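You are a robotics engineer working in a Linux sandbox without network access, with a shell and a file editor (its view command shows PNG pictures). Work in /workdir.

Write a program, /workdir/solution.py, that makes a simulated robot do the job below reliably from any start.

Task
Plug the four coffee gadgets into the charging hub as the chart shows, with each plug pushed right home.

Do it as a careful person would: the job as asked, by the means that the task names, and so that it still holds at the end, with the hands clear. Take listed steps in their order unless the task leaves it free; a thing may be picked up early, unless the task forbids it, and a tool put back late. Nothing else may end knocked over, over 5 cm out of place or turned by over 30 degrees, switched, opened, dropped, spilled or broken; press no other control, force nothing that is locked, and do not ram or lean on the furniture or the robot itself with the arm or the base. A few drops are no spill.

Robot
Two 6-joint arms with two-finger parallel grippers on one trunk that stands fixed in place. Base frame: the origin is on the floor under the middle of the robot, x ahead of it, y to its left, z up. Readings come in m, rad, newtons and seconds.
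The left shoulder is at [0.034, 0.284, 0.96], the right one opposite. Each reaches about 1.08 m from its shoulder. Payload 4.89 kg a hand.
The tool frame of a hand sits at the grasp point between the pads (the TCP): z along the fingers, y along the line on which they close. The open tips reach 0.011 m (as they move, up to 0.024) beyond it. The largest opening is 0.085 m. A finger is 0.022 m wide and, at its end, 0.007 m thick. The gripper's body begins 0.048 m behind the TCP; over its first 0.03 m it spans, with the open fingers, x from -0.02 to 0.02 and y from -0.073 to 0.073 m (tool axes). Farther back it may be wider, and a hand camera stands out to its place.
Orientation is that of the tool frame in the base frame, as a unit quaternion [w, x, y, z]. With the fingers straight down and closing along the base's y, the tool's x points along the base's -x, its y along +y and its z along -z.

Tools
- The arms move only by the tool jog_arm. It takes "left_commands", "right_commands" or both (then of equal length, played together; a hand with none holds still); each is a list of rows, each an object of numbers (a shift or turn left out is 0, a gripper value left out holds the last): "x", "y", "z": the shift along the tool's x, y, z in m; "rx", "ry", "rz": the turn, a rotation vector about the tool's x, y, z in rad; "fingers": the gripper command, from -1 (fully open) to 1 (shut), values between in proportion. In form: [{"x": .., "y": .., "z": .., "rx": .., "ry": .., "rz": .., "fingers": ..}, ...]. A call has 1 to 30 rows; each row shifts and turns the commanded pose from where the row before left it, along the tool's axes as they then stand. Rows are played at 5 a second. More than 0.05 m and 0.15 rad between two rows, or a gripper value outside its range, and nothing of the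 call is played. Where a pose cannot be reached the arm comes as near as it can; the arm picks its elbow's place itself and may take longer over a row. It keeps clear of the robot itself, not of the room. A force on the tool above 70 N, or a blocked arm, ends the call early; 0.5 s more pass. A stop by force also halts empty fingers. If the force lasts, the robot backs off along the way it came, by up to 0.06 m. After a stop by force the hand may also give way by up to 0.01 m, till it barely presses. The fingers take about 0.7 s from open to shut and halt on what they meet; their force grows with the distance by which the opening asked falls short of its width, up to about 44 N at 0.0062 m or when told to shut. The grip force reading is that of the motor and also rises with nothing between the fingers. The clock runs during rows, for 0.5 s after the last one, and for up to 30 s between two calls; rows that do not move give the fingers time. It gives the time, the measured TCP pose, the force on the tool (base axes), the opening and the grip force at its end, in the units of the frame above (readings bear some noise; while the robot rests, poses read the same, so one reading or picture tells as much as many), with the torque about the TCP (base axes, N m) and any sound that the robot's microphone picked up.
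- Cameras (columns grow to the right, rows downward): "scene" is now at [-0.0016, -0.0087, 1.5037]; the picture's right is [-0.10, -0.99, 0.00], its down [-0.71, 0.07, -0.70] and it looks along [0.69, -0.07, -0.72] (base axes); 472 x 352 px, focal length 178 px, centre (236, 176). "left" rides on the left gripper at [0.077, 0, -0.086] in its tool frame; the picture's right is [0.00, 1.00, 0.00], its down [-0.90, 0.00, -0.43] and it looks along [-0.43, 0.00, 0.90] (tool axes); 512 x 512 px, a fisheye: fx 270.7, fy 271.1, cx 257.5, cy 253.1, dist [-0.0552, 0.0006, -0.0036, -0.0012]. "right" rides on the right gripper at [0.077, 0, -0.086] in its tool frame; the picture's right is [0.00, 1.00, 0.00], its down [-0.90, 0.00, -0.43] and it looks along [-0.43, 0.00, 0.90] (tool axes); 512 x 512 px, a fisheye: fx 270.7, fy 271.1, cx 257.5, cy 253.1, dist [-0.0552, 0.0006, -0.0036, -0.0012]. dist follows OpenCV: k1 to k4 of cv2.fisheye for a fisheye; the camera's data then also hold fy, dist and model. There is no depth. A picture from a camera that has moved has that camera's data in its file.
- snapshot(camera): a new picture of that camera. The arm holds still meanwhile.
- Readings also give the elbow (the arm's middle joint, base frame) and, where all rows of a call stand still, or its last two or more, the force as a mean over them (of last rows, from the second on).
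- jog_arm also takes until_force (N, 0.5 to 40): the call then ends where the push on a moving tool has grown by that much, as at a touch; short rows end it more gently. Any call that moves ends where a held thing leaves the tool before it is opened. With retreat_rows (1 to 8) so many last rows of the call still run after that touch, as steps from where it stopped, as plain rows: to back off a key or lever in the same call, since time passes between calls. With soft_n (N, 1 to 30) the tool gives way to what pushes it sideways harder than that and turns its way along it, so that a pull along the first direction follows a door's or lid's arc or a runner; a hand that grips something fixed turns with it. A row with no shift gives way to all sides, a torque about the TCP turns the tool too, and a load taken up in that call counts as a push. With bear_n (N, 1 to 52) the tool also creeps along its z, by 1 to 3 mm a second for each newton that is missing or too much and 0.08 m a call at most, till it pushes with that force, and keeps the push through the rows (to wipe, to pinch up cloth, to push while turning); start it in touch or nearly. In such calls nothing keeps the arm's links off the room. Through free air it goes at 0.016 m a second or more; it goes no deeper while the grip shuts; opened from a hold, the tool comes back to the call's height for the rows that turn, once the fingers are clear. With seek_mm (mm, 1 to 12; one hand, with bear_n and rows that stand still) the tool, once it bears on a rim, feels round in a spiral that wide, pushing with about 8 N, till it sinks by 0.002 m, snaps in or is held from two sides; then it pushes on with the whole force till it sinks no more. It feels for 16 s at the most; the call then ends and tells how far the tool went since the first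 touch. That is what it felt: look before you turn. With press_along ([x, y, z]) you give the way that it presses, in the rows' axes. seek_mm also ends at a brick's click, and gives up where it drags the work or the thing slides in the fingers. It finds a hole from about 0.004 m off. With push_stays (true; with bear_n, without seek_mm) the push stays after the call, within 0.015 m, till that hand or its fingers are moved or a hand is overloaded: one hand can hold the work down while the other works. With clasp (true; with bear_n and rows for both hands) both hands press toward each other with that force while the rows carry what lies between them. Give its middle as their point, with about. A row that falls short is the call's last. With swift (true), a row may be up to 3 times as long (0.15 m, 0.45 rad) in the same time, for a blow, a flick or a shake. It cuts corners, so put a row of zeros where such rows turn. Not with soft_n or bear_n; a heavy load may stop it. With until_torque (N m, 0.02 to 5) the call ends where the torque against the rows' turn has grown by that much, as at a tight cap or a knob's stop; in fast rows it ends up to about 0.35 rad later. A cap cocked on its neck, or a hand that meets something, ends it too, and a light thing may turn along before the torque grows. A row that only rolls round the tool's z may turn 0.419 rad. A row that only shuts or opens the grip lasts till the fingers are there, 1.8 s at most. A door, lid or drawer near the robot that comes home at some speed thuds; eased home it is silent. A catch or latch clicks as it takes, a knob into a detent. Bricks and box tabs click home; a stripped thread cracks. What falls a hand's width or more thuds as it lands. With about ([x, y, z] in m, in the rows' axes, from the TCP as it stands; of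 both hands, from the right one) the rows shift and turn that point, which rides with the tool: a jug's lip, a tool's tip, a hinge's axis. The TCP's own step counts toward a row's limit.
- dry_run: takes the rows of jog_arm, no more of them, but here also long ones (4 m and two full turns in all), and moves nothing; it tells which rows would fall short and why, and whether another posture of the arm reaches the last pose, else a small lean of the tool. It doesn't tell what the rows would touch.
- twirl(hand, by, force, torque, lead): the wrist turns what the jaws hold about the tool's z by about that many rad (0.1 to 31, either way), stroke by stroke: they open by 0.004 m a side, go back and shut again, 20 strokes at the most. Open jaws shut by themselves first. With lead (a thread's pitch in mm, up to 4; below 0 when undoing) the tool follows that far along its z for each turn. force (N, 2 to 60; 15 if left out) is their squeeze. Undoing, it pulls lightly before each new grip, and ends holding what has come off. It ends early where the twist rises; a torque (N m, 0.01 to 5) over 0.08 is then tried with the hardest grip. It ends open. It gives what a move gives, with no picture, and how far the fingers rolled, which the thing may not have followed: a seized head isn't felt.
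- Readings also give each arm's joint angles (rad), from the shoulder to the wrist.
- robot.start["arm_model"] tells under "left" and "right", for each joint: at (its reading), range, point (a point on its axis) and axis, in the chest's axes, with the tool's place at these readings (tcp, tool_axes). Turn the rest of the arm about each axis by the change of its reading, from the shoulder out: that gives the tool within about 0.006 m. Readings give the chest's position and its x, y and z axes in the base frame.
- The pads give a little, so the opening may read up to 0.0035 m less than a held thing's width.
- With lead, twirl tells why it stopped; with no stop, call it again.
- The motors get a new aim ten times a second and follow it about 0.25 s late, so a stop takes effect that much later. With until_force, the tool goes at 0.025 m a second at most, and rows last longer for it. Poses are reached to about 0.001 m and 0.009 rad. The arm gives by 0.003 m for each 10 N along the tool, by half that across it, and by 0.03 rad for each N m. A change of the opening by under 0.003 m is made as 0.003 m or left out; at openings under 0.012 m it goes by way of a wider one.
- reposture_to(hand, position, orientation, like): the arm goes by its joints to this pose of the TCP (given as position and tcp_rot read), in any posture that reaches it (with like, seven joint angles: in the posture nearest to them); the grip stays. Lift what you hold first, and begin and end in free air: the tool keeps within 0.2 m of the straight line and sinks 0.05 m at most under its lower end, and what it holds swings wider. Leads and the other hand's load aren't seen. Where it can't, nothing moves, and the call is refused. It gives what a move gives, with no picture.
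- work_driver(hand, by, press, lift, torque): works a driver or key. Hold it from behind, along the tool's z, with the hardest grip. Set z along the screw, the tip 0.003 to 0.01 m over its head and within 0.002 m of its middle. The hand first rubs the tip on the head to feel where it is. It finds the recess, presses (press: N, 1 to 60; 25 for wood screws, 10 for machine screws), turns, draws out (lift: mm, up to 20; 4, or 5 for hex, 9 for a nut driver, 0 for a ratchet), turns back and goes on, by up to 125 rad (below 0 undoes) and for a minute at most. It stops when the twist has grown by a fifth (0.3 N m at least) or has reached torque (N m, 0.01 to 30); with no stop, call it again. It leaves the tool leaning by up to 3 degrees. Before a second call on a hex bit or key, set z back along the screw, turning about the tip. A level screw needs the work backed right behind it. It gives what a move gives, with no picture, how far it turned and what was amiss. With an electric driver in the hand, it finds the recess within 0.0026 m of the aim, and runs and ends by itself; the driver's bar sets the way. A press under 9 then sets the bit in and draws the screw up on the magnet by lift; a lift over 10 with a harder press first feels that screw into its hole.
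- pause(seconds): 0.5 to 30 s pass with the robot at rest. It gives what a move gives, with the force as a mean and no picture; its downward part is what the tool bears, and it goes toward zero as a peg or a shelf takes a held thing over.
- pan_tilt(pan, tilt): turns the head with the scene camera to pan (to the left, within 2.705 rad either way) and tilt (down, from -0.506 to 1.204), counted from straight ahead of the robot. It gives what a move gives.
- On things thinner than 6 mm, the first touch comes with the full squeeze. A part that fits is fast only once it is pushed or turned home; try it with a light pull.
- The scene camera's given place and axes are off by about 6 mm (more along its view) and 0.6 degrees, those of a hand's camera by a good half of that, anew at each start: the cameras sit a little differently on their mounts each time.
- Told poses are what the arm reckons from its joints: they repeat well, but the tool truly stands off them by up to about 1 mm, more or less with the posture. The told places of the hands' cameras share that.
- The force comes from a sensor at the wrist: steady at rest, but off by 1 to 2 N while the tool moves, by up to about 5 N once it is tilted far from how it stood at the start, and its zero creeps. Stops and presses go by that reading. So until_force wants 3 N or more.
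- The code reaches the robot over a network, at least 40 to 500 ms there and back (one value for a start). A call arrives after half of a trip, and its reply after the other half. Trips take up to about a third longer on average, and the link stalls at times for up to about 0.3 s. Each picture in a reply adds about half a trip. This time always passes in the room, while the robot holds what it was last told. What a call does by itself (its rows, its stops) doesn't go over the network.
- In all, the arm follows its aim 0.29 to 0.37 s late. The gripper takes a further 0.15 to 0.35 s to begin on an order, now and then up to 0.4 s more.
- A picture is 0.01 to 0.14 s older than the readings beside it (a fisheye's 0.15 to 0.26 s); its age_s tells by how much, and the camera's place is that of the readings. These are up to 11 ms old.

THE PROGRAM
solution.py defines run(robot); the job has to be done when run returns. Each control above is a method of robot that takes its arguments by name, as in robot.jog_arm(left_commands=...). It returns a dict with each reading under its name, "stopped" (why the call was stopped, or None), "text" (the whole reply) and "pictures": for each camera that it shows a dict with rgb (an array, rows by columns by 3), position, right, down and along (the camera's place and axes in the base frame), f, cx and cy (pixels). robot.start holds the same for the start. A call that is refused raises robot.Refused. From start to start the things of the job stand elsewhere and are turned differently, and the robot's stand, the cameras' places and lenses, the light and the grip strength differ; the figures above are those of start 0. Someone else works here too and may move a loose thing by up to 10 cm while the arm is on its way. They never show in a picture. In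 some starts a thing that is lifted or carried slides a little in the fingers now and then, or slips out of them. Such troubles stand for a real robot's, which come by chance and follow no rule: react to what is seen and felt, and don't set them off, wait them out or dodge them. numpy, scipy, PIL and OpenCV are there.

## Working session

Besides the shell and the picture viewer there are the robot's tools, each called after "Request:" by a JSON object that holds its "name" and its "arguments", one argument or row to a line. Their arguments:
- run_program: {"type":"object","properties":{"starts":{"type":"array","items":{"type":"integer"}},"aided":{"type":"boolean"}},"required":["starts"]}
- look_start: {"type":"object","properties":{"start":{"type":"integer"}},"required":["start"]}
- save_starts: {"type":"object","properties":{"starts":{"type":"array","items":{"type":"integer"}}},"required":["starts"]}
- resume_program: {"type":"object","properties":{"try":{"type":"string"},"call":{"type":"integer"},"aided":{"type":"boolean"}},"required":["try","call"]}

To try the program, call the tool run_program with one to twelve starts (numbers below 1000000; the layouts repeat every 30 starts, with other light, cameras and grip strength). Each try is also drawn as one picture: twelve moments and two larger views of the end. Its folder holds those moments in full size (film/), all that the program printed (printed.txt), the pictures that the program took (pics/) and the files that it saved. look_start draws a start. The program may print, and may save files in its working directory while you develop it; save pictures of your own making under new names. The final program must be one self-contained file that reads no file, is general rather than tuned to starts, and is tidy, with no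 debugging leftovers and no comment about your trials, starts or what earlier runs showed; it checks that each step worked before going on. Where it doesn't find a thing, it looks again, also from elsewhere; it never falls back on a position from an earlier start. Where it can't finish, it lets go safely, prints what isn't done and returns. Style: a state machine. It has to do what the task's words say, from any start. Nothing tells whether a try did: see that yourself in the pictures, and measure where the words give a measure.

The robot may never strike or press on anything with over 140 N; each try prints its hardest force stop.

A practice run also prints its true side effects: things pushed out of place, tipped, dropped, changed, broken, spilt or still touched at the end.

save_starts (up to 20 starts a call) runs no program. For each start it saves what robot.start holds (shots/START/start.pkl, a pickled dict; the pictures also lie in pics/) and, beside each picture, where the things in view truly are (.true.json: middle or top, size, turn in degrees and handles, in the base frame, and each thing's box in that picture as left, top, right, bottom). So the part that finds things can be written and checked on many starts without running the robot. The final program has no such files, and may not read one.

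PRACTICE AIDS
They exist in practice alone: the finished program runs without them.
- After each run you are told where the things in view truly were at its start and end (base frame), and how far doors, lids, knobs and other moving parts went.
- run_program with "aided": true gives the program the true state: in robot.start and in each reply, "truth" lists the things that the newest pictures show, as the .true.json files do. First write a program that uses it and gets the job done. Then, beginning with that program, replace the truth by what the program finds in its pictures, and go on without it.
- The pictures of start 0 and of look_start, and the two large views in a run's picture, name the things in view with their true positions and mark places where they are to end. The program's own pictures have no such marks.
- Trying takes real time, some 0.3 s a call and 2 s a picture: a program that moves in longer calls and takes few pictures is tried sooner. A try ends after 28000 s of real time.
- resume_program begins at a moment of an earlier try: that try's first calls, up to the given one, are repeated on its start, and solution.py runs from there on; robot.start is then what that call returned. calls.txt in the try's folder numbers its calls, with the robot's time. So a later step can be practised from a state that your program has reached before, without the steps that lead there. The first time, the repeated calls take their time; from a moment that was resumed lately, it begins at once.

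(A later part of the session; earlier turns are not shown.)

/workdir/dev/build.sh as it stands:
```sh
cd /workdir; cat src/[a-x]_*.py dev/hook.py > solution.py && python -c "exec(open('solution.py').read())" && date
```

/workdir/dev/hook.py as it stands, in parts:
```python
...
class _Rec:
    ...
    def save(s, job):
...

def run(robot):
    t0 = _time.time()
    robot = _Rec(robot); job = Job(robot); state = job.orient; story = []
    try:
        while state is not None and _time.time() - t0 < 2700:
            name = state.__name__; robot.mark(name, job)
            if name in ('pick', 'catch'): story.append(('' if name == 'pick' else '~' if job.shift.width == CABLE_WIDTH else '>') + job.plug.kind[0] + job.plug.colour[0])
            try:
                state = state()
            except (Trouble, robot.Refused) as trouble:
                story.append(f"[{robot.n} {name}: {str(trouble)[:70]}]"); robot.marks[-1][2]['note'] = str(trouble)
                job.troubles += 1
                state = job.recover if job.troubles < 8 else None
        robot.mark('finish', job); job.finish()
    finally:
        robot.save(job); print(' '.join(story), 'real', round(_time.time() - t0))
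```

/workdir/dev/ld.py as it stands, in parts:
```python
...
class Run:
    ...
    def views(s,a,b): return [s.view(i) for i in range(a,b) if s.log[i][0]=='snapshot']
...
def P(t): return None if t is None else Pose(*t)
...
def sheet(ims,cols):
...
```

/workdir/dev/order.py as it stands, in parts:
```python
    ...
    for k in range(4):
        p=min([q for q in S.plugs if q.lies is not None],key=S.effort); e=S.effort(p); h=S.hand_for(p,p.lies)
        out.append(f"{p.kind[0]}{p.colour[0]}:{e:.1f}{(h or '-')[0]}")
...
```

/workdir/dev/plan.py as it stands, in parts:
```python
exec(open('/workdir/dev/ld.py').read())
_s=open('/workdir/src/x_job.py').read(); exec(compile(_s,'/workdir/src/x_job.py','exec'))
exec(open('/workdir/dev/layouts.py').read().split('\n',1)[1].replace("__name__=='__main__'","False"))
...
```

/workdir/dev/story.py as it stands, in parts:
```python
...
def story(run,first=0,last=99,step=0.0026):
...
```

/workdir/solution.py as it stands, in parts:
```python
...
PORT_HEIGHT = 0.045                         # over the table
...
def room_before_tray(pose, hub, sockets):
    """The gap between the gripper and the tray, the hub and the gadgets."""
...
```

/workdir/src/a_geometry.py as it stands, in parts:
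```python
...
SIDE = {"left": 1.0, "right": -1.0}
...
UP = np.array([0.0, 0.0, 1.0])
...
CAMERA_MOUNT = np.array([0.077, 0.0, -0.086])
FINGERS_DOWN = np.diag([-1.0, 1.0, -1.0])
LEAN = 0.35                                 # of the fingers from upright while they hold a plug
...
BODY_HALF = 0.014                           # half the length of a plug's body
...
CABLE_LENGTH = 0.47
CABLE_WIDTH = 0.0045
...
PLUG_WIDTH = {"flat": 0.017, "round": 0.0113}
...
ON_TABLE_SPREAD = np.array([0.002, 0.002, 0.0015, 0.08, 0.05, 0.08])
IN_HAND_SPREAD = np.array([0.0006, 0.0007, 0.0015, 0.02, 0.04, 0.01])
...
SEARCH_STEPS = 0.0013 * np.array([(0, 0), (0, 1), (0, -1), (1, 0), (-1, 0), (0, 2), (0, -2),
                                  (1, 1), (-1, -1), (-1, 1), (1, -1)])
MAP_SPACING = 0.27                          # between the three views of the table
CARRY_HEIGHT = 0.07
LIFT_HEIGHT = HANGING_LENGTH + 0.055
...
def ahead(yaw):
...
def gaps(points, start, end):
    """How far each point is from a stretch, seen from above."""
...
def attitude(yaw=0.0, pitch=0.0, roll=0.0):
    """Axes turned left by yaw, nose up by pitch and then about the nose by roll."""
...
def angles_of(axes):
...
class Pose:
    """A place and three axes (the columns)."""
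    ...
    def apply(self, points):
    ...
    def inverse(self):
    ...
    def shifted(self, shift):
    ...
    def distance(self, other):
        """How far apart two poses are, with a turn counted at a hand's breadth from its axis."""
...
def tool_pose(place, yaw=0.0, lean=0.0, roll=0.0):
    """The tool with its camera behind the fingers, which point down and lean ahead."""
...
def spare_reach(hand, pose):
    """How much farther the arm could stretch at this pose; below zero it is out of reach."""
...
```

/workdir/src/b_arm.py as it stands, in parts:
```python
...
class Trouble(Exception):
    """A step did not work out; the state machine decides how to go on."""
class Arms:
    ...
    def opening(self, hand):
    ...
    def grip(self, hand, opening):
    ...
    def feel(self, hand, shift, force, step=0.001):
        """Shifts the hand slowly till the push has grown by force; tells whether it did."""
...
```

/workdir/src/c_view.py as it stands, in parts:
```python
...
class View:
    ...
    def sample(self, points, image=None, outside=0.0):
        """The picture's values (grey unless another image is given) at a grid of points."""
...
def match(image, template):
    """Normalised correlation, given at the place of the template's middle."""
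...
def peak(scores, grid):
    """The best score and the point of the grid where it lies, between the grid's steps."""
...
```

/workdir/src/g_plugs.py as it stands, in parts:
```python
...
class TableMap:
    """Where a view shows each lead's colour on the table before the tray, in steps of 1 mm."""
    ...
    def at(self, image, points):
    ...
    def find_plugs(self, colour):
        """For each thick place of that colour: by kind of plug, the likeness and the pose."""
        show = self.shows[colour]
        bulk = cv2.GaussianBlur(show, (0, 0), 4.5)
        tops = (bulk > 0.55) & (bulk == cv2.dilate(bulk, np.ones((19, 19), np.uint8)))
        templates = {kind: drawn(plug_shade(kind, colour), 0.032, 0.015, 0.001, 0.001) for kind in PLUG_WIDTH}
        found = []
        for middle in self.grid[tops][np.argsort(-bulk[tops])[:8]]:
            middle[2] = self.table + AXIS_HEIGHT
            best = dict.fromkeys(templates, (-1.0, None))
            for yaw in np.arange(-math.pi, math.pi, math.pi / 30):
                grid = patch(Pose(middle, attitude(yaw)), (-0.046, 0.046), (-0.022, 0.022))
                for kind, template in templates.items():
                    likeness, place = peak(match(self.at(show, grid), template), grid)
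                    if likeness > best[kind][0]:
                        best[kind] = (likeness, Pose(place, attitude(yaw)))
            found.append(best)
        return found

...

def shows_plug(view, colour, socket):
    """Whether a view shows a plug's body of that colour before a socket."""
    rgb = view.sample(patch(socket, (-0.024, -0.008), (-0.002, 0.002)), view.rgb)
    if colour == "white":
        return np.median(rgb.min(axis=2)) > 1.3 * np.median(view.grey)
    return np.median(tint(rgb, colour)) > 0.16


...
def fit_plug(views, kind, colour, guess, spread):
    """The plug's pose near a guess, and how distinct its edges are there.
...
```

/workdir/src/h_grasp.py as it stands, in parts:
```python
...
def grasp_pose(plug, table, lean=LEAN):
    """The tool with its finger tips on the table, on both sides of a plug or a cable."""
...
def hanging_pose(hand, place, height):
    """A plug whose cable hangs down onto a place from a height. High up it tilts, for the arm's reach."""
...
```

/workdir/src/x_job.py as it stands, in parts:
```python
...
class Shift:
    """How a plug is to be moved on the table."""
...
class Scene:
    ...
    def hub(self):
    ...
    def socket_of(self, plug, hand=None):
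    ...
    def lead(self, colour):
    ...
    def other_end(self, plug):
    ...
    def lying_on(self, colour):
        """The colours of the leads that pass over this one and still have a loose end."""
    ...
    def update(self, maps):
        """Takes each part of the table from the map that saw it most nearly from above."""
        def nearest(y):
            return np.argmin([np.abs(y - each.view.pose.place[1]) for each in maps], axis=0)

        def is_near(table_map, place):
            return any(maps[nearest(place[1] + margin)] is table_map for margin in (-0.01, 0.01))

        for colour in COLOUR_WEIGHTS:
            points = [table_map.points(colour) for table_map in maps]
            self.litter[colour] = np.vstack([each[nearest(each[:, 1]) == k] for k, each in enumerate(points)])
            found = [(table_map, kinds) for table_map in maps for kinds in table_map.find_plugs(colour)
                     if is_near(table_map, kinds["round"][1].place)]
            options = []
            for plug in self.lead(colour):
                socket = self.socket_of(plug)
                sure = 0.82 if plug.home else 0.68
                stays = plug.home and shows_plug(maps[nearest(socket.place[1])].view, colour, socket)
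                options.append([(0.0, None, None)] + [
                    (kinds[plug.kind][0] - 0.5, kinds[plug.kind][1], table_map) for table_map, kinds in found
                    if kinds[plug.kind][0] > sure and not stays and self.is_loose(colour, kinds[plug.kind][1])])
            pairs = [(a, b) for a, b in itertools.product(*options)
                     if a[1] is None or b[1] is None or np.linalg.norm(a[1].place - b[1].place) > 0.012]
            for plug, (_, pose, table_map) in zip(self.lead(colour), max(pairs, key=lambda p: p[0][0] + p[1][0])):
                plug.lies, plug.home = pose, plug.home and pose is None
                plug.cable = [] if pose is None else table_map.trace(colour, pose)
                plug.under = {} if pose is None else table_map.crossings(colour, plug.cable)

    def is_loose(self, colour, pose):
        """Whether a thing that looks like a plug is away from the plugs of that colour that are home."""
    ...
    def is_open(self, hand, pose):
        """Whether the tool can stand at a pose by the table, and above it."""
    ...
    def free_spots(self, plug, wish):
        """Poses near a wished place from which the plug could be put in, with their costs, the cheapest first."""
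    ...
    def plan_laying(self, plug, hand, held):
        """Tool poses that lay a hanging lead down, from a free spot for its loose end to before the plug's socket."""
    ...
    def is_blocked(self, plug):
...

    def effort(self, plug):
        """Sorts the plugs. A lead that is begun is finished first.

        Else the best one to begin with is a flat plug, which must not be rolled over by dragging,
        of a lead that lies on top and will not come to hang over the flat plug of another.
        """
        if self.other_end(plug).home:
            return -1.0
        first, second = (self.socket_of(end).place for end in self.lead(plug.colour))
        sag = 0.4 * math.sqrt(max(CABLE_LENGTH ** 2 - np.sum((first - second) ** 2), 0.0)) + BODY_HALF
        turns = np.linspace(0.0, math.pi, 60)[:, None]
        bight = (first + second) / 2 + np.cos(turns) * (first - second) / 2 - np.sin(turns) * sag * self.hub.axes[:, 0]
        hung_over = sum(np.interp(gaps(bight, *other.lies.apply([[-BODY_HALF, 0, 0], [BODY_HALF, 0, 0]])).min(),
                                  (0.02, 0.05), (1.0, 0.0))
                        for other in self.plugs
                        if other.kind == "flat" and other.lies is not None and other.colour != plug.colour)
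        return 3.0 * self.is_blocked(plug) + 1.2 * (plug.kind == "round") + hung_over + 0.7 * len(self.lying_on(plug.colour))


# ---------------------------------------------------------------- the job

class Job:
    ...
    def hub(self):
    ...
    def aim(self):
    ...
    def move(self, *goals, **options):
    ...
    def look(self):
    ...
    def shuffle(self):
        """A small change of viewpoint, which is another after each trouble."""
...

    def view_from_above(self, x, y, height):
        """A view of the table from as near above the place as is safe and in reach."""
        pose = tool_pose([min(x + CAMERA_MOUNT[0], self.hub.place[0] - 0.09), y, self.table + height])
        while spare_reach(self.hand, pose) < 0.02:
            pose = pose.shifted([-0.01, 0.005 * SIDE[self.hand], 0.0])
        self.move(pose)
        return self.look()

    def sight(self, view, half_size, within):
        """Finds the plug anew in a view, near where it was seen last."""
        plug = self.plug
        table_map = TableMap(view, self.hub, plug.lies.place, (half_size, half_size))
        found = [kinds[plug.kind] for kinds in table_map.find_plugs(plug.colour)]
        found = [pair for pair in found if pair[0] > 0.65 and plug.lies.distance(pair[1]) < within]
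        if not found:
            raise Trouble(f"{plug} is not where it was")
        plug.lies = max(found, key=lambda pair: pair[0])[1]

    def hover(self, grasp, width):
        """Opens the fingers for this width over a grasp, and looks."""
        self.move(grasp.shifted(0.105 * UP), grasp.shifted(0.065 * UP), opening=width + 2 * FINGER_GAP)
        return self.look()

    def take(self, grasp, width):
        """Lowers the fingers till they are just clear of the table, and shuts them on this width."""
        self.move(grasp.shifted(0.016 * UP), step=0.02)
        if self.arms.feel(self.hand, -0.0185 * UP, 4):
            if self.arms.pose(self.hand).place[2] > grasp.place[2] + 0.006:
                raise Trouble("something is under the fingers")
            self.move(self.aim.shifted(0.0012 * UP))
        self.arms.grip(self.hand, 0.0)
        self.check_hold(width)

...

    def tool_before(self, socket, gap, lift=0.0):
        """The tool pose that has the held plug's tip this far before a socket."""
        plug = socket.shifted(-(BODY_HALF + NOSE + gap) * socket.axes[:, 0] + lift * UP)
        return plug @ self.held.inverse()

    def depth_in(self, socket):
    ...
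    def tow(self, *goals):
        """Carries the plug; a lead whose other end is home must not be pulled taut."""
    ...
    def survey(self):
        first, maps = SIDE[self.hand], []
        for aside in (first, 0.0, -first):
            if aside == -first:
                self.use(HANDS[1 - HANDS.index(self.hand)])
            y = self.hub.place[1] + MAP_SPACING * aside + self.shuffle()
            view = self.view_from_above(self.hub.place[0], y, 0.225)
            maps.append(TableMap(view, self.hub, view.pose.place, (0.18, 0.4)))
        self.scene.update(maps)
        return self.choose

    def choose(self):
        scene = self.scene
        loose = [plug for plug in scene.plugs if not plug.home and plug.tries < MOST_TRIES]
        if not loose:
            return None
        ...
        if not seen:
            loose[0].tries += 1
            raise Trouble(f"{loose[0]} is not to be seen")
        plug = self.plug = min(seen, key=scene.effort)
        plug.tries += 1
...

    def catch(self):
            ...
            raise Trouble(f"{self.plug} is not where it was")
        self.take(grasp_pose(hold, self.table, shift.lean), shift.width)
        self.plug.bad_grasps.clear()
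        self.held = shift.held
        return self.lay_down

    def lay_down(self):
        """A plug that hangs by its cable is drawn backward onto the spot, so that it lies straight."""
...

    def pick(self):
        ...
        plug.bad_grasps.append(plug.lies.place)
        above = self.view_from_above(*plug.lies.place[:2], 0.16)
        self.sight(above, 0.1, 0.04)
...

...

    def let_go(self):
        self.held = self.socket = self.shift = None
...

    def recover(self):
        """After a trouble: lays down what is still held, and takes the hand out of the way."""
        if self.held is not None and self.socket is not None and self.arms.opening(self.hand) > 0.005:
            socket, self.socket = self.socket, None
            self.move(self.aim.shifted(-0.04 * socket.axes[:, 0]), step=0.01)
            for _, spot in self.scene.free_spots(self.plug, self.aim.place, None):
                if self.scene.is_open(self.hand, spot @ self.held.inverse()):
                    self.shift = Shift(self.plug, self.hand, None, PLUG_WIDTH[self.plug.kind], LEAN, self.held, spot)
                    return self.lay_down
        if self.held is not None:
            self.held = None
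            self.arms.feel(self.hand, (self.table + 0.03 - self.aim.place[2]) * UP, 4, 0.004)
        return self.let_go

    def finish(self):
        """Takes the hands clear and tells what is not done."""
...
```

View /workdir/tmp/m.png

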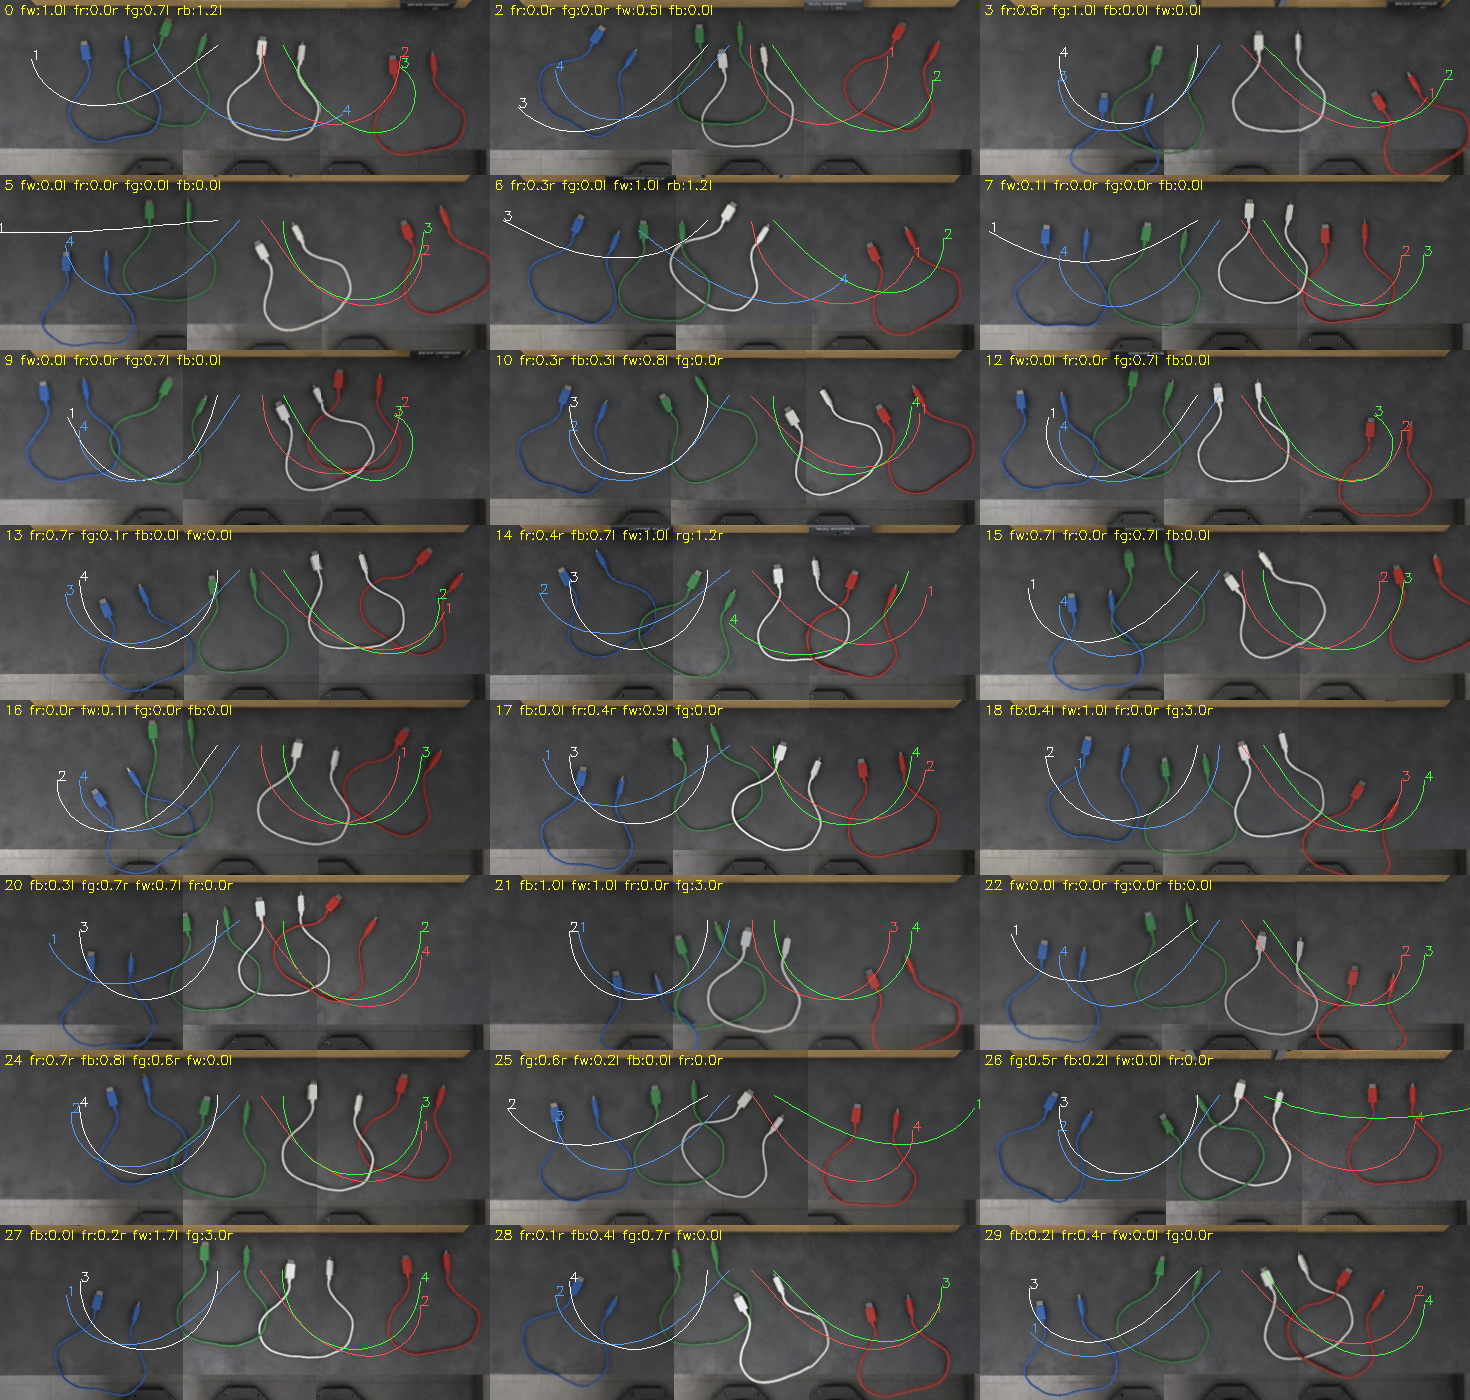

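```bash
cd /workdir && python - <<'E'
p='src/x_job.py'; s=open(p).read()
a=s.index("    def effort(self, plug):"); b=s.index("# ---------------------------------------------------------------- the job")
s=s[:a]+'''    def bight(self, colour):
        """Roughly, the places along a lead once both its plugs are home."""
        first, second = (self.socket_of(end).place for end in self.lead(colour))
        sag = BODY_HALF + 0.4 * math.sqrt(max(CABLE_LENGTH ** 2 - np.sum((first - second) ** 2), 0.0))
        turns = np.linspace(0.0, math.pi, 60)[:, None]
        return (first + second) / 2 + np.cos(turns) * (first - second) / 2 - np.sin(turns) * sag * self.hub.axes[:, 0]

    def harm(self, first, later):
        """What speaks against one lead before another: it would drag that one, or hang over its flat plug."""
        distances = [gaps(self.bight(first), *plug.lies.apply([[-BODY_HALF, 0, 0], [BODY_HALF, 0, 0]])).min()
                     for plug in self.lead(later) if plug.kind == "flat" and plug.lies is not None]
        return 0.7 * (later in self.lying_on(first)) + np.interp(distances, (0.02, 0.05), (1.0, 0.0)).sum()

    def next_of(self, plugs):
        """The plug to go on with. A lead is begun at its flat plug, before dragging can roll that over."""
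        begun = [plug for plug in plugs if self.other_end(plug).home]
        if begun:
            return begun[0]
        effort = {plug: 3.0 * self.is_blocked(plug) + 1.0 * (plug.kind == "round") for plug in plugs}
        ends = {plug.colour: plug for plug in sorted(plugs, key=effort.get, reverse=True)}
        harms = {pair: self.harm(*pair) for pair in itertools.permutations(ends, 2)}
        best = min(itertools.permutations(ends),
                   key=lambda order: effort[ends[order[0]]] / 2 + sum(map(harms.get, itertools.combinations(order, 2))))
        return ends[best[0]]


'''+s[b:]
s=s.replace("plug = self.plug = min(seen, key=scene.effort)","plug = self.plug = scene.next_of(seen)")

# finding the plugs
s=s.replace('''                sure = 0.82 if plug.home else 0.68
                stays = plug.home and shows_plug(maps[nearest(socket.place[1])].view, colour, socket)
                options.append([(0.0, None, None)] + [
                    (kinds[plug.kind][0] - 0.5, kinds[plug.kind][1], table_map) for table_map, kinds in found
                    if kinds[plug.kind][0] > sure and not stays and self.is_loose(colour, kinds[plug.kind][1])])
''','''                sure, doubt = (0.82, 0.8) if plug.home else (0.68, 0.4)
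                stays = plug.home and shows_plug(maps[nearest(socket.place[1])].view, colour, socket)
                options.append([(0.0, None, None)] + [
                    (kinds[plug.kind][0] - doubt, kinds[plug.kind][1], table_map) for table_map, kinds in found
                    if likeness(kinds) > sure and not stays and self.is_loose(colour, kinds[plug.kind][1])])
''')
s=s.replace('''        found = [kinds[plug.kind] for kinds in table_map.find_plugs(plug.colour)]
        found = [pair for pair in found if pair[0] > 0.65 and plug.lies.distance(pair[1]) < within]
''','''        found = [kinds[plug.kind] for kinds in table_map.find_plugs(plug.colour)
                 if likeness(kinds) > 0.65 and plug.lies.distance(kinds[plug.kind][1]) < within]
''')
a=s.index("    def view_from_above("); b=s.index("    def sight(")
s=s[:a]+'''    def view_from_above(self, place, yaw, height):
        """A view of the table from as near above the place as is safe and in reach."""
        x, y, _ = place + CAMERA_MOUNT[0] * ahead(yaw)
        pose = tool_pose([min(x, self.hub.place[0] - 0.09 - 0.03 * (abs(yaw) > 2)), y, self.table + height], yaw)
        for _ in range(40):
            if spare_reach(self.hand, pose) < 0.02:
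                pose = pose.shifted([-0.01, 0.005 * SIDE[self.hand], 0.0])
        self.move(pose)
        return self.look()

'''+s[b:]
s=s.replace('''            y = self.hub.place[1] + MAP_SPACING * aside + self.shuffle()
            view = self.view_from_above(self.hub.place[0], y, 0.225)
''','''            view = self.view_from_above(self.hub.apply([0.0, MAP_SPACING * aside + self.shuffle(), 0.0]), 0.0, 0.225)
''')
s=s.replace("above = self.view_from_above(*plug.lies.place[:2], 0.16)","above = self.view_from_above(plug.lies.place, plug.lies.heading, 0.16)")

a=s.index("    def take(self, grasp, width):"); b=s.index("    def tool_before(")
s=s[:a]+'''    def take(self, grasp):
        """Lowers the fingers till they are just clear of the table, and shuts them."""
        self.move(grasp.shifted(0.016 * UP), step=0.02)
        if self.arms.feel(self.hand, -0.0185 * UP, 4):
            if self.arms.pose(self.hand).place[2] > grasp.place[2] + 0.006:
                raise Trouble("something is under the fingers")
            self.move(self.aim.shifted(0.0012 * UP))
        self.arms.grip(self.hand, 0.0)
        self.check_hold()
        self.plug.bad_grasps.clear()

    def check_hold(self):
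        if not 0.001 < self.arms.opening(self.hand) < 0.022:
            raise Trouble(f"the fingers do not hold {self.plug}")

    def holds_squarely(self):
        return abs(self.arms.opening(self.hand) - PLUG_WIDTH[self.plug.kind]) < 0.0018

'''+s[b:]
s=s.replace('''        self.take(grasp_pose(hold, self.table, shift.lean), shift.width)
        self.plug.bad_grasps.clear()
''','''        self.take(grasp_pose(hold, self.table, shift.lean))
''')
a=s.index("    def lay_down(self):"); b=s.index("    def let_go(self):")
s=s[:a]+'''    def put_back(self):
        """Finds a free spot for the plug in hand. A flat one that stands on edge is tipped over there."""
        if self.plug.kind == "flat" and self.arms.opening(self.hand) < 0.014:
            self.held = self.held @ Pose(-0.008 * UP, attitude(0.0, 0.0, 0.7 * (-1) ** self.plug.tries))
        for _, spot in self.scene.free_spots(self.plug, self.aim.place):
            if self.scene.is_open(self.hand, spot @ self.held.inverse()):
                self.shift = Shift(self.hand, None, PLUG_WIDTH[self.plug.kind], LEAN, self.held, spot)
                return self.lay_down
        raise Trouble(f"there is no free spot for {self.plug}")

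    def lay_down(self):
        """A plug that hangs by its cable is drawn backward onto the spot, so that it lies straight."""
        spot = self.shift.spot
        goal = spot @ self.held.inverse()
        run_up = (0.045 if self.shift.width == CABLE_WIDTH else -0.02) * spot.axes[:, 0]
        lifted = Pose(np.r_[self.aim.place[:2], goal.place[2] + CARRY_HEIGHT], self.aim.axes)
        self.tow(lifted, goal.shifted(run_up + CARRY_HEIGHT * UP), goal.shifted(0.014 * UP))
        self.arms.feel(self.hand, -0.013 * UP, 4)
        return self.let_go

    def pick(self):
        """Takes a plug by its body, so as to put it in."""
        plug = self.plug
        plug.bad_grasps.append(plug.lies.place)
        above = self.view_from_above(plug.lies.place, plug.lies.heading, 0.16)
        self.sight(above, 0.1, 0.04)
        near = self.hover(grasp_pose(plug.lies, self.table), PLUG_WIDTH[plug.kind])
        self.sight(near, 0.07, 0.025)
        plug.lies, _ = fit_plug([above, near], plug.kind, plug.colour, plug.lies, ON_TABLE_SPREAD)
        self.take(grasp_pose(plug.lies, self.table))
        tool = self.arms.pose(self.hand)
        axes = attitude(angles_of(tool.axes @ FINGERS_DOWN)[0], angles_of(plug.lies.axes)[1])
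        self.held = Pose(tool.inverse().apply(plug.lies.place) * [1, 0, 1], tool.axes.T @ axes)
        if not self.holds_squarely():
            return self.put_back
        return self.carry if self.scene.other_end(plug).home else self.lift_clear

    def lift_clear(self):
        """Draws the whole lead up off the table, which rids it of the other leads and of its twist."""
        place = self.plug.lies.apply([-0.045, 0.0, 0.0])
        place = np.array([min(place[0], self.hub.place[0] - 0.11), place[1], self.table])
        top = hanging_pose(self.hand, place, LIFT_HEIGHT) @ self.held.inverse()
        self.move(self.aim.shifted(0.05 * UP), top, step=0.02)
        self.check_hold()
        return self.lay_out

    def lay_out(self):
        top, *way = self.scene.plan_laying(self.plug, self.hand, self.held)
        self.move(top, step=0.016)
        self.socket = self.scene.socket_of(self.plug, self.hand)
        self.move(*way, self.tool_before(self.socket, 0.09, 0.015), step=0.02)
        return self.line_up

    def carry(self):
        self.socket = self.scene.socket_of(self.plug, self.hand)
        lifted = self.aim.shifted(CARRY_HEIGHT * UP)
        before = self.tool_before(self.socket, 0.07, 0.035)
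        clear = lifted.shifted([min(before.place[0] - lifted.place[0], 0.0), 0.0, 0.0])
        self.tow(lifted, clear, before, self.tool_before(self.socket, 0.09, 0.015))
        return self.line_up

    def line_up(self):
        """Sees how the plug sits in the fingers and, from close by, where the socket is."""
        plug = self.plug
        if not self.holds_squarely():
            raise Trouble(f"{plug} has slipped in the fingers")
        view, tool = self.look(), self.arms.pose(self.hand)
        self.held = tool.inverse() @ fit_plug([view], plug.kind, plug.colour, tool @ self.held, IN_HAND_SPREAD)[0]
        self.move(self.tool_before(self.socket, 0.022), step=0.02)
        place = (find_port if plug.kind == "flat" else find_socket)(self.look(), self.socket, 0.006)
        if place is None:
            self.unsure.update([self.hand] if plug.kind == "round" else [])
            raise Trouble(f"the socket for {plug} is not where it was")
        self.socket = Pose(place, self.socket.axes)
        return self.push_home

    def push_home(self):
        """Tries the socket's mouth with light pushes; where the nose enters, pushes till it snaps."""
        socket, forward = self.socket, self.socket.axes[:, 0]
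        self.arms.heard = ""
        for left, up in SEARCH_STEPS:
            if left or up:
                self.move(self.aim.shifted(-(self.depth_in(socket) + 0.004) * forward))
            self.move(self.tool_before(socket.shifted(socket.axes @ [0.0, left, up]), 0.004), step=0.01)
            self.check_hold()
            self.arms.feel(self.hand, 0.013 * forward, 10)
            for force, depth in ((22, 0.0012), (32, 0.005)):
                if "snap" not in self.arms.heard and self.depth_in(socket) > depth:
                    self.arms.feel(self.hand, 0.029 * forward, force)
            if "snap" in self.arms.heard:
                self.plug.home = True
                return self.let_go
            if self.depth_in(socket) > 0.02:
                break
        self.unsure.update([self.hand] if self.plug.kind == "round" else [])
        raise Trouble(f"{self.plug} does not snap into its socket")

'''+s[b:]
a=s.index("    def recover(self):"); b=s.index("    def finish(self):")
s=s[:a]+'''    def recover(self):
        """After a trouble: lays down what is still held, and takes the hand out of the way."""
        if self.held is None or self.arms.opening(self.hand) < 0.001:
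            return self.let_go
        if self.socket is not None:
            socket, self.socket = self.socket, None
            self.move(self.aim.shifted(-0.04 * socket.axes[:, 0]), step=0.01)
            return self.put_back
        self.held = None
        upright = tool_pose(self.aim.place, self.hub.heading, LEAN)
        self.move(upright, upright.shifted(min(self.table + 0.1 - upright.place[2], 0.0) * UP), step=0.02)
        self.arms.feel(self.hand, (self.table + 0.03 - self.aim.place[2]) * UP, 4, 0.004)
        return self.let_go

'''+s[b:]
open(p,'w').write(s)

p='src/g_plugs.py'; s=open(p).read()
s=s.replace('''def shows_plug(view''','''def likeness(kinds):
    """How much a find of TableMap.find_plugs looks like a plug of either kind."""
    return max(score for score, _ in kinds.values())


def shows_plug(view''')
s=s.replace('''                    likeness, place = peak(match(self.at(show, grid), template), grid)
                    if likeness > best[kind][0]:
                        best[kind] = (likeness, Pose(place, attitude(yaw)))''','''                    score, place = peak(match(self.at(show, grid), template), grid)
                    if score > best[kind][0]:
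                        best[kind] = (score, Pose(place, attitude(yaw)))''')
open(p,'w').write(s)

p='dev/order.py'; s=open(p).read()
s=s.replace("p=min([q for q in S.plugs if q.lies is not None],key=S.effort); e=S.effort(p);","p=S.next_of([q for q in S.plugs if q.lies is not None]); e=S.is_blocked(p);")
s=s.replace("{e:.1f}","{'!'*e}").replace("e=S.is_blocked(p)","e=int(S.is_blocked(p))")
open(p,'w').write(s)

p='dev/hook.py'; s=open(p).read()
s=s.replace("""            try:
                state = state()
""","""            if name == 'put_back': story.append('(back %.1f)' % (1000 * job.arms.opening(job.hand)))
            if name in ('lay_out', 'line_up') and not job.scene.other_end(job.plug).home:
                from PIL import Image as _I
                _I.fromarray(np.asarray(robot._r.snapshot(camera='scene')['pictures']['scene']['rgb'], np.uint8)).save(f'scene_{robot.n:03d}_{name}.png')
            try:
                state = state()
""")
open(p,'w').write(s)
E
python dev/order.py 0 2 3 5 6 7 9 10 12 13 14 15 16 17 18 20 21 22 24 25 26 27 28 29
cat > /tmp/a.py <<'E'
exec(open('/workdir/dev/plan.py').read())
R=Run('016_start24')
sp=[s for s in R.spans if s[2]=='pick' and s[3].get('note') and 'where' in s[3]['note']]
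R0=Run('016_start0')
ims=[]
for R,sp in ((R,sp),(R0,[s for s in R0.spans if s[2]=='pick' and s[3].get('note') and 'where' in s[3]['note']])):
  for a,b,name,m,m2 in sp:
    L=P(m['lies']); print(m['plug'],L.place,L.heading)
    for v in R.views(a,b):
        T=TableMap(v,R.hub[v.hand],L.place,(0.1,0.1)); 
        print([(k,round(s,2),round(L.distance(p),3)) for f in T.find_plugs(m['plug'][1]) for k,(s,p) in f.items()])
        ims+=[v.sample(T.grid,v.rgb),np.dstack([T.shows[m['plug'][1]]*255]*3)]
sheet(ims,6)
E
python /tmp/a.py
```

```text
0 ['fb:l', 'fw:l', 'fr:r', 'fg:!l'] 0.5
2 ['fr:r', 'fg:r', 'fw:l', 'fb:l'] 0.5
3 ['fw:l', 'fr:r', 'fg:l', 'fb:l'] 0.5
5 ['fw:l', 'fr:r', 'fg:l', 'fb:l'] 0.5
6 ['fr:r', 'fg:l', 'fw:l', 'rb:l'] 0.5
7 ['fw:l', 'fr:r', 'fg:r', 'fb:l'] 0.5
9 ['fw:l', 'fg:l', 'fb:l', 'fr:r'] 0.8
10 ['fb:l', 'fw:l', 'fr:r', 'fg:r'] 0.5
12 ['fw:l', 'fr:r', 'fg:l', 'fb:l'] 0.6
13 ['fr:r', 'fg:r', 'fb:l', 'fw:l'] 0.5
14 ['fr:r', 'fg:r', 'fb:l', 'rw:l'] 0.5
15 ['fw:l', 'fr:r', 'fg:l', 'fb:l'] 0.5
16 ['fw:l', 'fr:r', 'fg:r', 'fb:l'] 0.5
17 ['fb:l', 'fw:l', 'fr:r', 'fg:r'] 0.5
18 ['fb:l', 'fw:l', 'fr:r', 'fg:!r'] 0.4
20 ['fb:l', 'fg:r', 'fw:l', 'fr:r'] 0.5
21 ['fb:l', 'fw:l', 'fr:r', 'fg:!r'] 0.5
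22 ['fw:l', 'fr:r', 'fg:r', 'fb:l'] 0.5
24 ['fg:r', 'fb:l', 'fw:l', 'fr:r'] 0.5
25 ['fg:r', 'fw:l', 'fb:l', 'fr:r'] 0.5
26 ['fg:r', 'fb:l', 'fw:l', 'fr:r'] 0.5
27 ['fb:l', 'fw:l', 'fr:r', 'fg:!r'] 0.5
28 ['fb:l', 'fr:r', 'fg:r', 'fw:l'] 0.5
29 ['fr:r', 'fw:l', 'fg:r', 'fb:l'] 0.5
('round', 'white') [ 0.77 -0.22  0.75] -0.2094395102393154
[('flat', 0.78, np.float64(0.053)), ('round', 0.87, np.float64(0.055)), ('flat', 0.83, np.float64(0.113)), ('round', 0.91, np.float64(0.114)), ('flat', 0.52, np.float64(0.207)), ('round', 0.56, np.float64(0.101)), ('flat', 0.53, np.float64(0.314)), ('round', 0.71, np.float64(0.314))]
('flat', 'blue') [0.69 0.53 0.75] 4.440892098500626e-15
[('flat', 0.96, np.float64(0.053)), ('round', 0.84, np.float64(0.053)), ('flat', 0.85, np.float64(0.094)), ('round', 0.96, np.float64(0.094)), ('flat', 0.56, np.float64(0.309)), ('round', 0.63, np.float64(0.237))]
```

View /workdir/tmp/m.png

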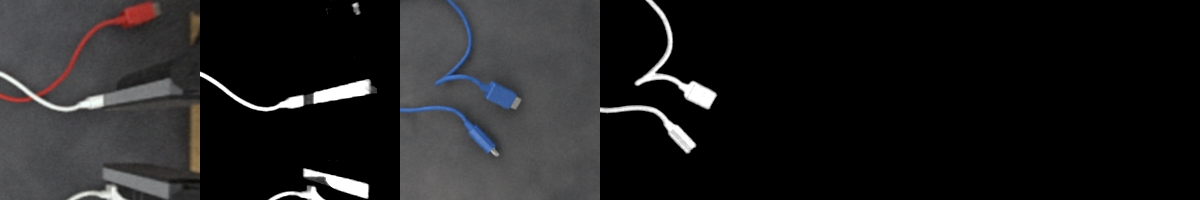

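```bash
cd /workdir && python - <<'E'
p='src/x_job.py'; s=open(p).read()
a=s.index("    def view_from_above("); b=s.index("    def hover(")
s=s[:a]+'''    def view_of_table(self, aside):
        pose = tool_pose(self.hub.apply([-0.09, aside, 0.225 - PORT_HEIGHT]))
        while spare_reach(self.hand, pose) < 0.02:
            pose = pose.shifted([-0.01, 0.005 * SIDE[self.hand], 0.0])
        self.move(pose)
        return self.look()

    def view_of_plug(self):
        """A view from as nearly above the plug as is safe and in reach."""
        lies, sockets = self.plug.lies, [gadget.socket for gadget in self.scene.gadgets]
        for part in np.linspace(0.0, 1.0, 8):
            place = lies.place + (0.077 - 0.089 * part) * ahead(lies.heading) + (0.155 - 0.035 * part) * UP
            pose = tool_pose(place, lies.heading, part * LEAN)
            if spare_reach(self.hand, pose) > 0.02 and room_before_tray(pose, self.hub, sockets) > 0.04:
                break
        self.move(pose)
        return self.look()

    def sight(self, view, within):
        """Finds the plug anew in a view, near where it was seen last."""
        plug, last = self.plug, self.plug.lies
        table_map = TableMap(view, self.hub, last.place, (within + 0.045, within + 0.045))
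        found = [kinds[plug.kind] for kinds in table_map.find_plugs(plug.colour)
                 if likeness(kinds) > 0.65 and last.distance(kinds[plug.kind][1]) < within]
        if not found:
            raise Trouble(f"{plug} is not where it was")
        plug.lies = max(found, key=lambda pair: pair[0] - 3 * last.distance(pair[1]))[1]

'''+s[b:]
s=s.replace('''            view = self.view_from_above(self.hub.apply([0.0, MAP_SPACING * aside + self.shuffle(), 0.0]), 0.0, 0.225)
''','''            view = self.view_of_table(MAP_SPACING * aside + self.shuffle())
''')
s=s.replace('''        above = self.view_from_above(plug.lies.place, plug.lies.heading, 0.16)
        self.sight(above, 0.1, 0.04)
''','''        above = self.view_of_plug()
        self.sight(above, 0.06)
''').replace("self.sight(near, 0.07, 0.025)","self.sight(near, 0.025)")
open(p,'w').write(s)
E
bash dev/build.sh; python -m pyflakes solution.py 2>/dev/null | head
```

```text
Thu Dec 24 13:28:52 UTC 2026
```

Request:
{"name": "run_program", "arguments": {
  "starts": [0,9,20,24,18,21],
  "aided": true
}}

```text
start 0: the program ran to its end; ended at 691 s after 326 calls; force stops 0; side effects: none; picture: runs/017_start0/film.png
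truly, at the start (base frame, m): white lead middle [0.666, -0.045, 0.742]; flat white plug middle [0.785, -0.021, 0.745], turned -97.0 degrees; round white plug middle [0.775, -0.1, 0.746], turned -97.0 degrees; blue lead middle [0.663, 0.27, 0.744]; flat blue plug middle [0.773, 0.328, 0.745], turned -80.0 degrees; round blue plug middle [0.784, 0.247, 0.746], turned -84.0 degrees; red lead middle [0.636, -0.336, 0.742]; flat red plug middle [0.748, -0.285, 0.745], turned -85.0 degrees; round red plug middle [0.755, -0.365, 0.746], turned -85.0 degrees; green lead middle [0.697, 0.173, 0.742]; flat green plug middle [0.819, 0.172, 0.745], turned -109.0 degrees; round green plug middle [0.793, 0.097, 0.746], turned -109.0 degrees
truly, at the end (base frame, m): white lead middle [0.749, 0.234, 0.768]; flat white plug middle [0.851, 0.066, 0.785], turned -90.0 degrees; round white plug middle [0.852, 0.352, 0.783], turned 90.0 degrees; blue lead middle [0.739, 0.139, 0.773]; flat blue plug middle [0.851, 0.022, 0.785], turned -90.0 degrees; round blue plug middle [0.852, 0.194, 0.782], turned 90.0 degrees; red lead middle [0.737, -0.107, 0.757]; flat red plug middle [0.851, -0.022, 0.785], turned -90.0 degrees; round red plug middle [0.852, -0.198, 0.783], turned -90.0 degrees; green lead middle [0.743, -0.202, 0.757]; flat green plug middle [0.851, -0.066, 0.785], turned -90.0 degrees; round green plug middle [0.852, -0.342, 0.783], turned -90.0 degrees; bean grinder middle [0.923, -0.342, 0.861], turned -90.0 degrees; milk frother middle [0.923, 0.352, 0.885], turned -90.0 degrees
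All eight plugs are home.
fb rb fw rw fr rr ~fg fg rg real 1154

start 9: the program ran to its end; ended at 666 s after 311 calls; force stops 0; side effects: none; picture: runs/017_start9/film.png
truly, at the start (base frame, m): white lead middle [0.672, -0.154, 0.743]; flat white plug middle [0.754, -0.061, 0.745], turned -64.0 degrees; round white plug middle [0.789, -0.133, 0.746], turned -63.0 degrees; blue lead middle [0.684, 0.355, 0.743]; flat blue plug middle [0.794, 0.411, 0.745], turned -82.0 degrees; round blue plug middle [0.803, 0.33, 0.746], turned -81.0 degrees; red lead middle [0.699, -0.204, 0.742]; flat red plug middle [0.817, -0.176, 0.745], turned -95.0 degrees; round red plug middle [0.809, -0.256, 0.746], turned -95.0 degrees; green lead middle [0.685, 0.19, 0.743]; flat green plug middle [0.804, 0.172, 0.745], turned -118.0 degrees; round green plug middle [0.768, 0.1, 0.746], turned -117.0 degrees; bean grinder middle [0.897, -0.361, 0.86], turned -94.0 degrees; mug warmer middle [0.905, -0.197, 0.787], turned -86.0 degrees; milk frother middle [0.915, 0.319, 0.885], turned -94.0 degrees; coffee scale middle [0.905, 0.177, 0.788], turned -86.0 degrees
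truly, at the end (base frame, m): white lead middle [0.745, 0.218, 0.769]; flat white plug middle [0.851, 0.066, 0.785], turned -90.0 degrees; round white plug middle [0.852, 0.32, 0.783], turned 91.0 degrees; blue lead middle [0.737, 0.112, 0.761]; flat blue plug middle [0.851, 0.022, 0.785], turned 90.0 degrees; round blue plug middle [0.852, 0.176, 0.783], turned 91.0 degrees; red lead middle [0.736, -0.107, 0.756]; flat red plug middle [0.851, -0.022, 0.785], turned -90.0 degrees; round red plug middle [0.852, -0.198, 0.782], turned -90.0 degrees; green lead middle [0.745, -0.209, 0.755]; flat green plug middle [0.851, -0.066, 0.784], turned -90.0 degrees; round green plug middle [0.852, -0.359, 0.782], turned -90.0 degrees; bean grinder middle [0.923, -0.359, 0.861], turned -90.0 degrees; milk frother middle [0.923, 0.32, 0.885], turned -90.0 degrees
All eight plugs are home.
fw rw fr rr fg rg fb rb real 1097

start 20: the program ran to its end; ended at 842 s after 359 calls; force stops 0; side effects: none; picture: runs/017_start20/film.png
truly, at the start (base frame, m): white lead middle [0.702, -0.069, 0.743]; flat white plug middle [0.813, -0.02, 0.746], turned -84.0 degrees; round white plug middle [0.823, -0.101, 0.746], turned -87.0 degrees; blue lead middle [0.589, 0.284, 0.737]; flat blue plug middle [0.705, 0.319, 0.745], turned -92.0 degrees; round blue plug middle [0.702, 0.24, 0.746], turned -92.0 degrees; red lead middle [0.706, -0.138, 0.744]; flat red plug middle [0.821, -0.168, 0.746], turned -129.0 degrees; round red plug middle [0.777, -0.241, 0.746], turned -121.0 degrees; green lead middle [0.674, 0.069, 0.743]; flat green plug middle [0.782, 0.126, 0.745], turned -81.0 degrees; round green plug middle [0.795, 0.047, 0.746], turned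 -81.0 degrees; bean grinder middle [0.918, -0.33, 0.861], turned -90.0 degrees
truly, at the end (base frame, m): white lead middle [0.75, 0.235, 0.77]; flat white plug middle [0.851, 0.066, 0.785], turned -90.0 degrees; round white plug middle [0.852, 0.351, 0.783], turned 90.0 degrees; blue lead middle [0.74, 0.138, 0.776]; flat blue plug middle [0.851, 0.022, 0.785], turned -90.0 degrees; round blue plug middle [0.852, 0.205, 0.783], turned 90.0 degrees; red lead middle [0.739, -0.112, 0.757]; flat red plug middle [0.851, -0.022, 0.785], turned -90.0 degrees; round red plug middle [0.852, -0.199, 0.783], turned -90.0 degrees; green lead middle [0.741, -0.199, 0.758]; flat green plug middle [0.851, -0.066, 0.785], turned -90.0 degrees; round green plug middle [0.852, -0.33, 0.783], turned -90.0 degrees; bean grinder middle [0.923, -0.33, 0.861], turned -90.0 degrees; milk frother middle [0.923, 0.351, 0.885], turned -90.0 degrees
All eight plugs are home.
fb rb fg [150 lift_clear: the fingers do not hold the flat green plug] fw rw fr rr ~rg rg ~fg fg real 1323

start 24: the program ran to its end; ended at 760 s after 307 calls; force stops 0; side effects: none; picture: runs/017_start24/film.png
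truly, at the start (base frame, m): white lead middle [0.668, -0.155, 0.743]; flat white plug middle [0.796, -0.124, 0.745], turned -92.0 degrees; round white plug middle [0.775, -0.217, 0.746], turned -102.0 degrees; blue lead middle [0.684, 0.214, 0.743]; flat blue plug middle [0.783, 0.277, 0.745], turned -75.0 degrees; round blue plug middle [0.81, 0.209, 0.746], turned -77.0 degrees; red lead middle [0.688, -0.31, 0.742]; flat red plug middle [0.81, -0.303, 0.745], turned -106.0 degrees; round red plug middle [0.788, -0.38, 0.746], turned -106.0 degrees; green lead middle [0.647, 0.062, 0.743]; flat green plug middle [0.766, 0.089, 0.746], turned -102.0 degrees; round green plug middle [0.756, 0.008, 0.746], turned -96.0 degrees; bean grinder middle [0.917, -0.361, 0.861], turned -94.0 degrees; milk frother middle [0.916, 0.358, 0.885], turned -89.0 degrees; coffee scale middle [0.905, 0.203, 0.788], turned -80.0 degrees; mug warmer middle [0.912, -0.189, 0.787], turned -94.0 degrees
truly, at the end (base frame, m): white lead middle [0.752, 0.239, 0.765]; flat white plug middle [0.851, 0.066, 0.784], turned -90.0 degrees; round white plug middle [0.852, 0.358, 0.783], turned 90.0 degrees; blue lead middle [0.738, 0.136, 0.773]; flat blue plug middle [0.851, 0.022, 0.785], turned -90.0 degrees; round blue plug middle [0.852, 0.202, 0.783], turned 90.0 degrees; red lead middle [0.737, -0.102, 0.757]; flat red plug middle [0.851, -0.022, 0.785], turned -90.0 degrees; round red plug middle [0.852, -0.188, 0.783], turned -90.0 degrees; green lead middle [0.747, -0.212, 0.755]; flat green plug middle [0.851, -0.066, 0.785], turned -90.0 degrees; round green plug middle [0.852, -0.361, 0.783], turned -90.0 degrees; bean grinder middle [0.923, -0.361, 0.861], turned -90.0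 degrees; milk frother middle [0.923, 0.358, 0.885], turned -90.0 degrees
All eight plugs are home.
fg rg fw rw fb rb fr rr real 1141

start 18: the program ran to its end; ended at 764 s after 316 calls; force stops 0; side effects: none; picture: runs/017_start18/film.png
truly, at the start (base frame, m): white lead middle [0.674, -0.097, 0.743]; flat white plug middle [0.774, -0.026, 0.745], turned -73.0 degrees; round white plug middle [0.798, -0.104, 0.746], turned -75.0 degrees; blue lead middle [0.665, 0.272, 0.742]; flat blue plug middle [0.786, 0.288, 0.745], turned -101.0 degrees; round blue plug middle [0.77, 0.21, 0.746], turned -101.0 degrees; red lead middle [0.577, -0.233, 0.736]; flat red plug middle [0.697, -0.254, 0.745], turned -119.0 degrees; round red plug middle [0.659, -0.324, 0.746], turned -118.0 degrees; green lead middle [0.632, 0.078, 0.742]; flat green plug middle [0.741, 0.13, 0.745], turned -82.0 degrees; round green plug middle [0.749, 0.049, 0.746], turned -81.0 degrees; bean grinder middle [0.9, -0.344, 0.861], turned -79.0 degrees; mug warmer middle [0.907, -0.203, 0.787], turned -84.0 degrees
truly, at the end (base frame, m): white lead middle [0.748, 0.231, 0.769]; flat white plug middle [0.851, 0.066, 0.785], turned -90.0 degrees; round white plug middle [0.852, 0.342, 0.783], turned 90.0 degrees; blue lead middle [0.738, 0.146, 0.769]; flat blue plug middle [0.851, 0.022, 0.785], turned -90.0 degrees; round blue plug middle [0.852, 0.2, 0.783], turned 90.0 degrees; red lead middle [0.738, -0.11, 0.757]; flat red plug middle [0.851, -0.022, 0.785], turned -90.0 degrees; round red plug middle [0.852, -0.203, 0.783], turned -90.0 degrees; green lead middle [0.743, -0.209, 0.756]; flat green plug middle [0.851, -0.066, 0.785], turned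 -90.0 degrees; round green plug middle [0.851, -0.343, 0.782], turned -90.0 degrees; bean grinder middle [0.923, -0.343, 0.861], turned -90.0 degrees; milk frother middle [0.923, 0.342, 0.885], turned -90.0 degrees
All eight plugs are home.
fb rb fw rw fr rr rg fg real 1172

start 21: the program ran to its end; ended at 724 s after 344 calls; force stops 0; side effects: none; picture: runs/017_start21/film.png
truly, at the start (base frame, m): white lead middle [0.633, -0.027, 0.744]; flat white plug middle [0.753, -0.01, 0.746], turned -102.0 degrees; round white plug middle [0.738, -0.089, 0.746], turned -100.0 degrees; blue lead middle [0.554, 0.184, 0.728]; flat blue plug middle [0.665, 0.247, 0.746], turned -82.0 degrees; round blue plug middle [0.66, 0.165, 0.747], turned -74.0 degrees; red lead middle [0.58, -0.347, 0.736]; flat red plug middle [0.669, -0.264, 0.746], turned -66.0 degrees; round red plug middle [0.701, -0.337, 0.746], turned -66.0 degrees; green lead middle [0.643, 0.042, 0.743]; flat green plug middle [0.737, 0.119, 0.745], turned -72.0 degrees; round green plug middle [0.765, 0.043, 0.746], turned -69.0 degrees; bean grinder middle [0.922, -0.35, 0.861], turned -90.0 degrees; mug warmer middle [0.901, -0.193, 0.787], turned -99.0 degrees
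truly, at the end (base frame, m): white lead middle [0.747, 0.227, 0.771]; flat white plug middle [0.851, 0.066, 0.785], turned -90.0 degrees; round white plug middle [0.852, 0.351, 0.783], turned 90.0 degrees; blue lead middle [0.75, 0.159, 0.772]; flat blue plug middle [0.851, 0.022, 0.785], turned -90.0 degrees; round blue plug middle [0.852, 0.212, 0.784], turned 91.0 degrees; red lead middle [0.739, -0.107, 0.756]; flat red plug middle [0.851, -0.022, 0.785], turned -90.0 degrees; round red plug middle [0.852, -0.2, 0.783], turned -90.0 degrees; green lead middle [0.744, -0.209, 0.757]; flat green plug middle [0.851, -0.066, 0.785], turned -90.0 degrees; round green plug middle [0.852, -0.35, 0.783], turned -90.0 degrees; bean grinder middle [0.923, -0.35, 0.861], turned -90.0 degrees; milk frother middle [0.923, 0.351, 0.885], turned -90.0 degrees
All eight plugs are home.
fb rb fw rw fr rr rg ~fg fg real 1198
```

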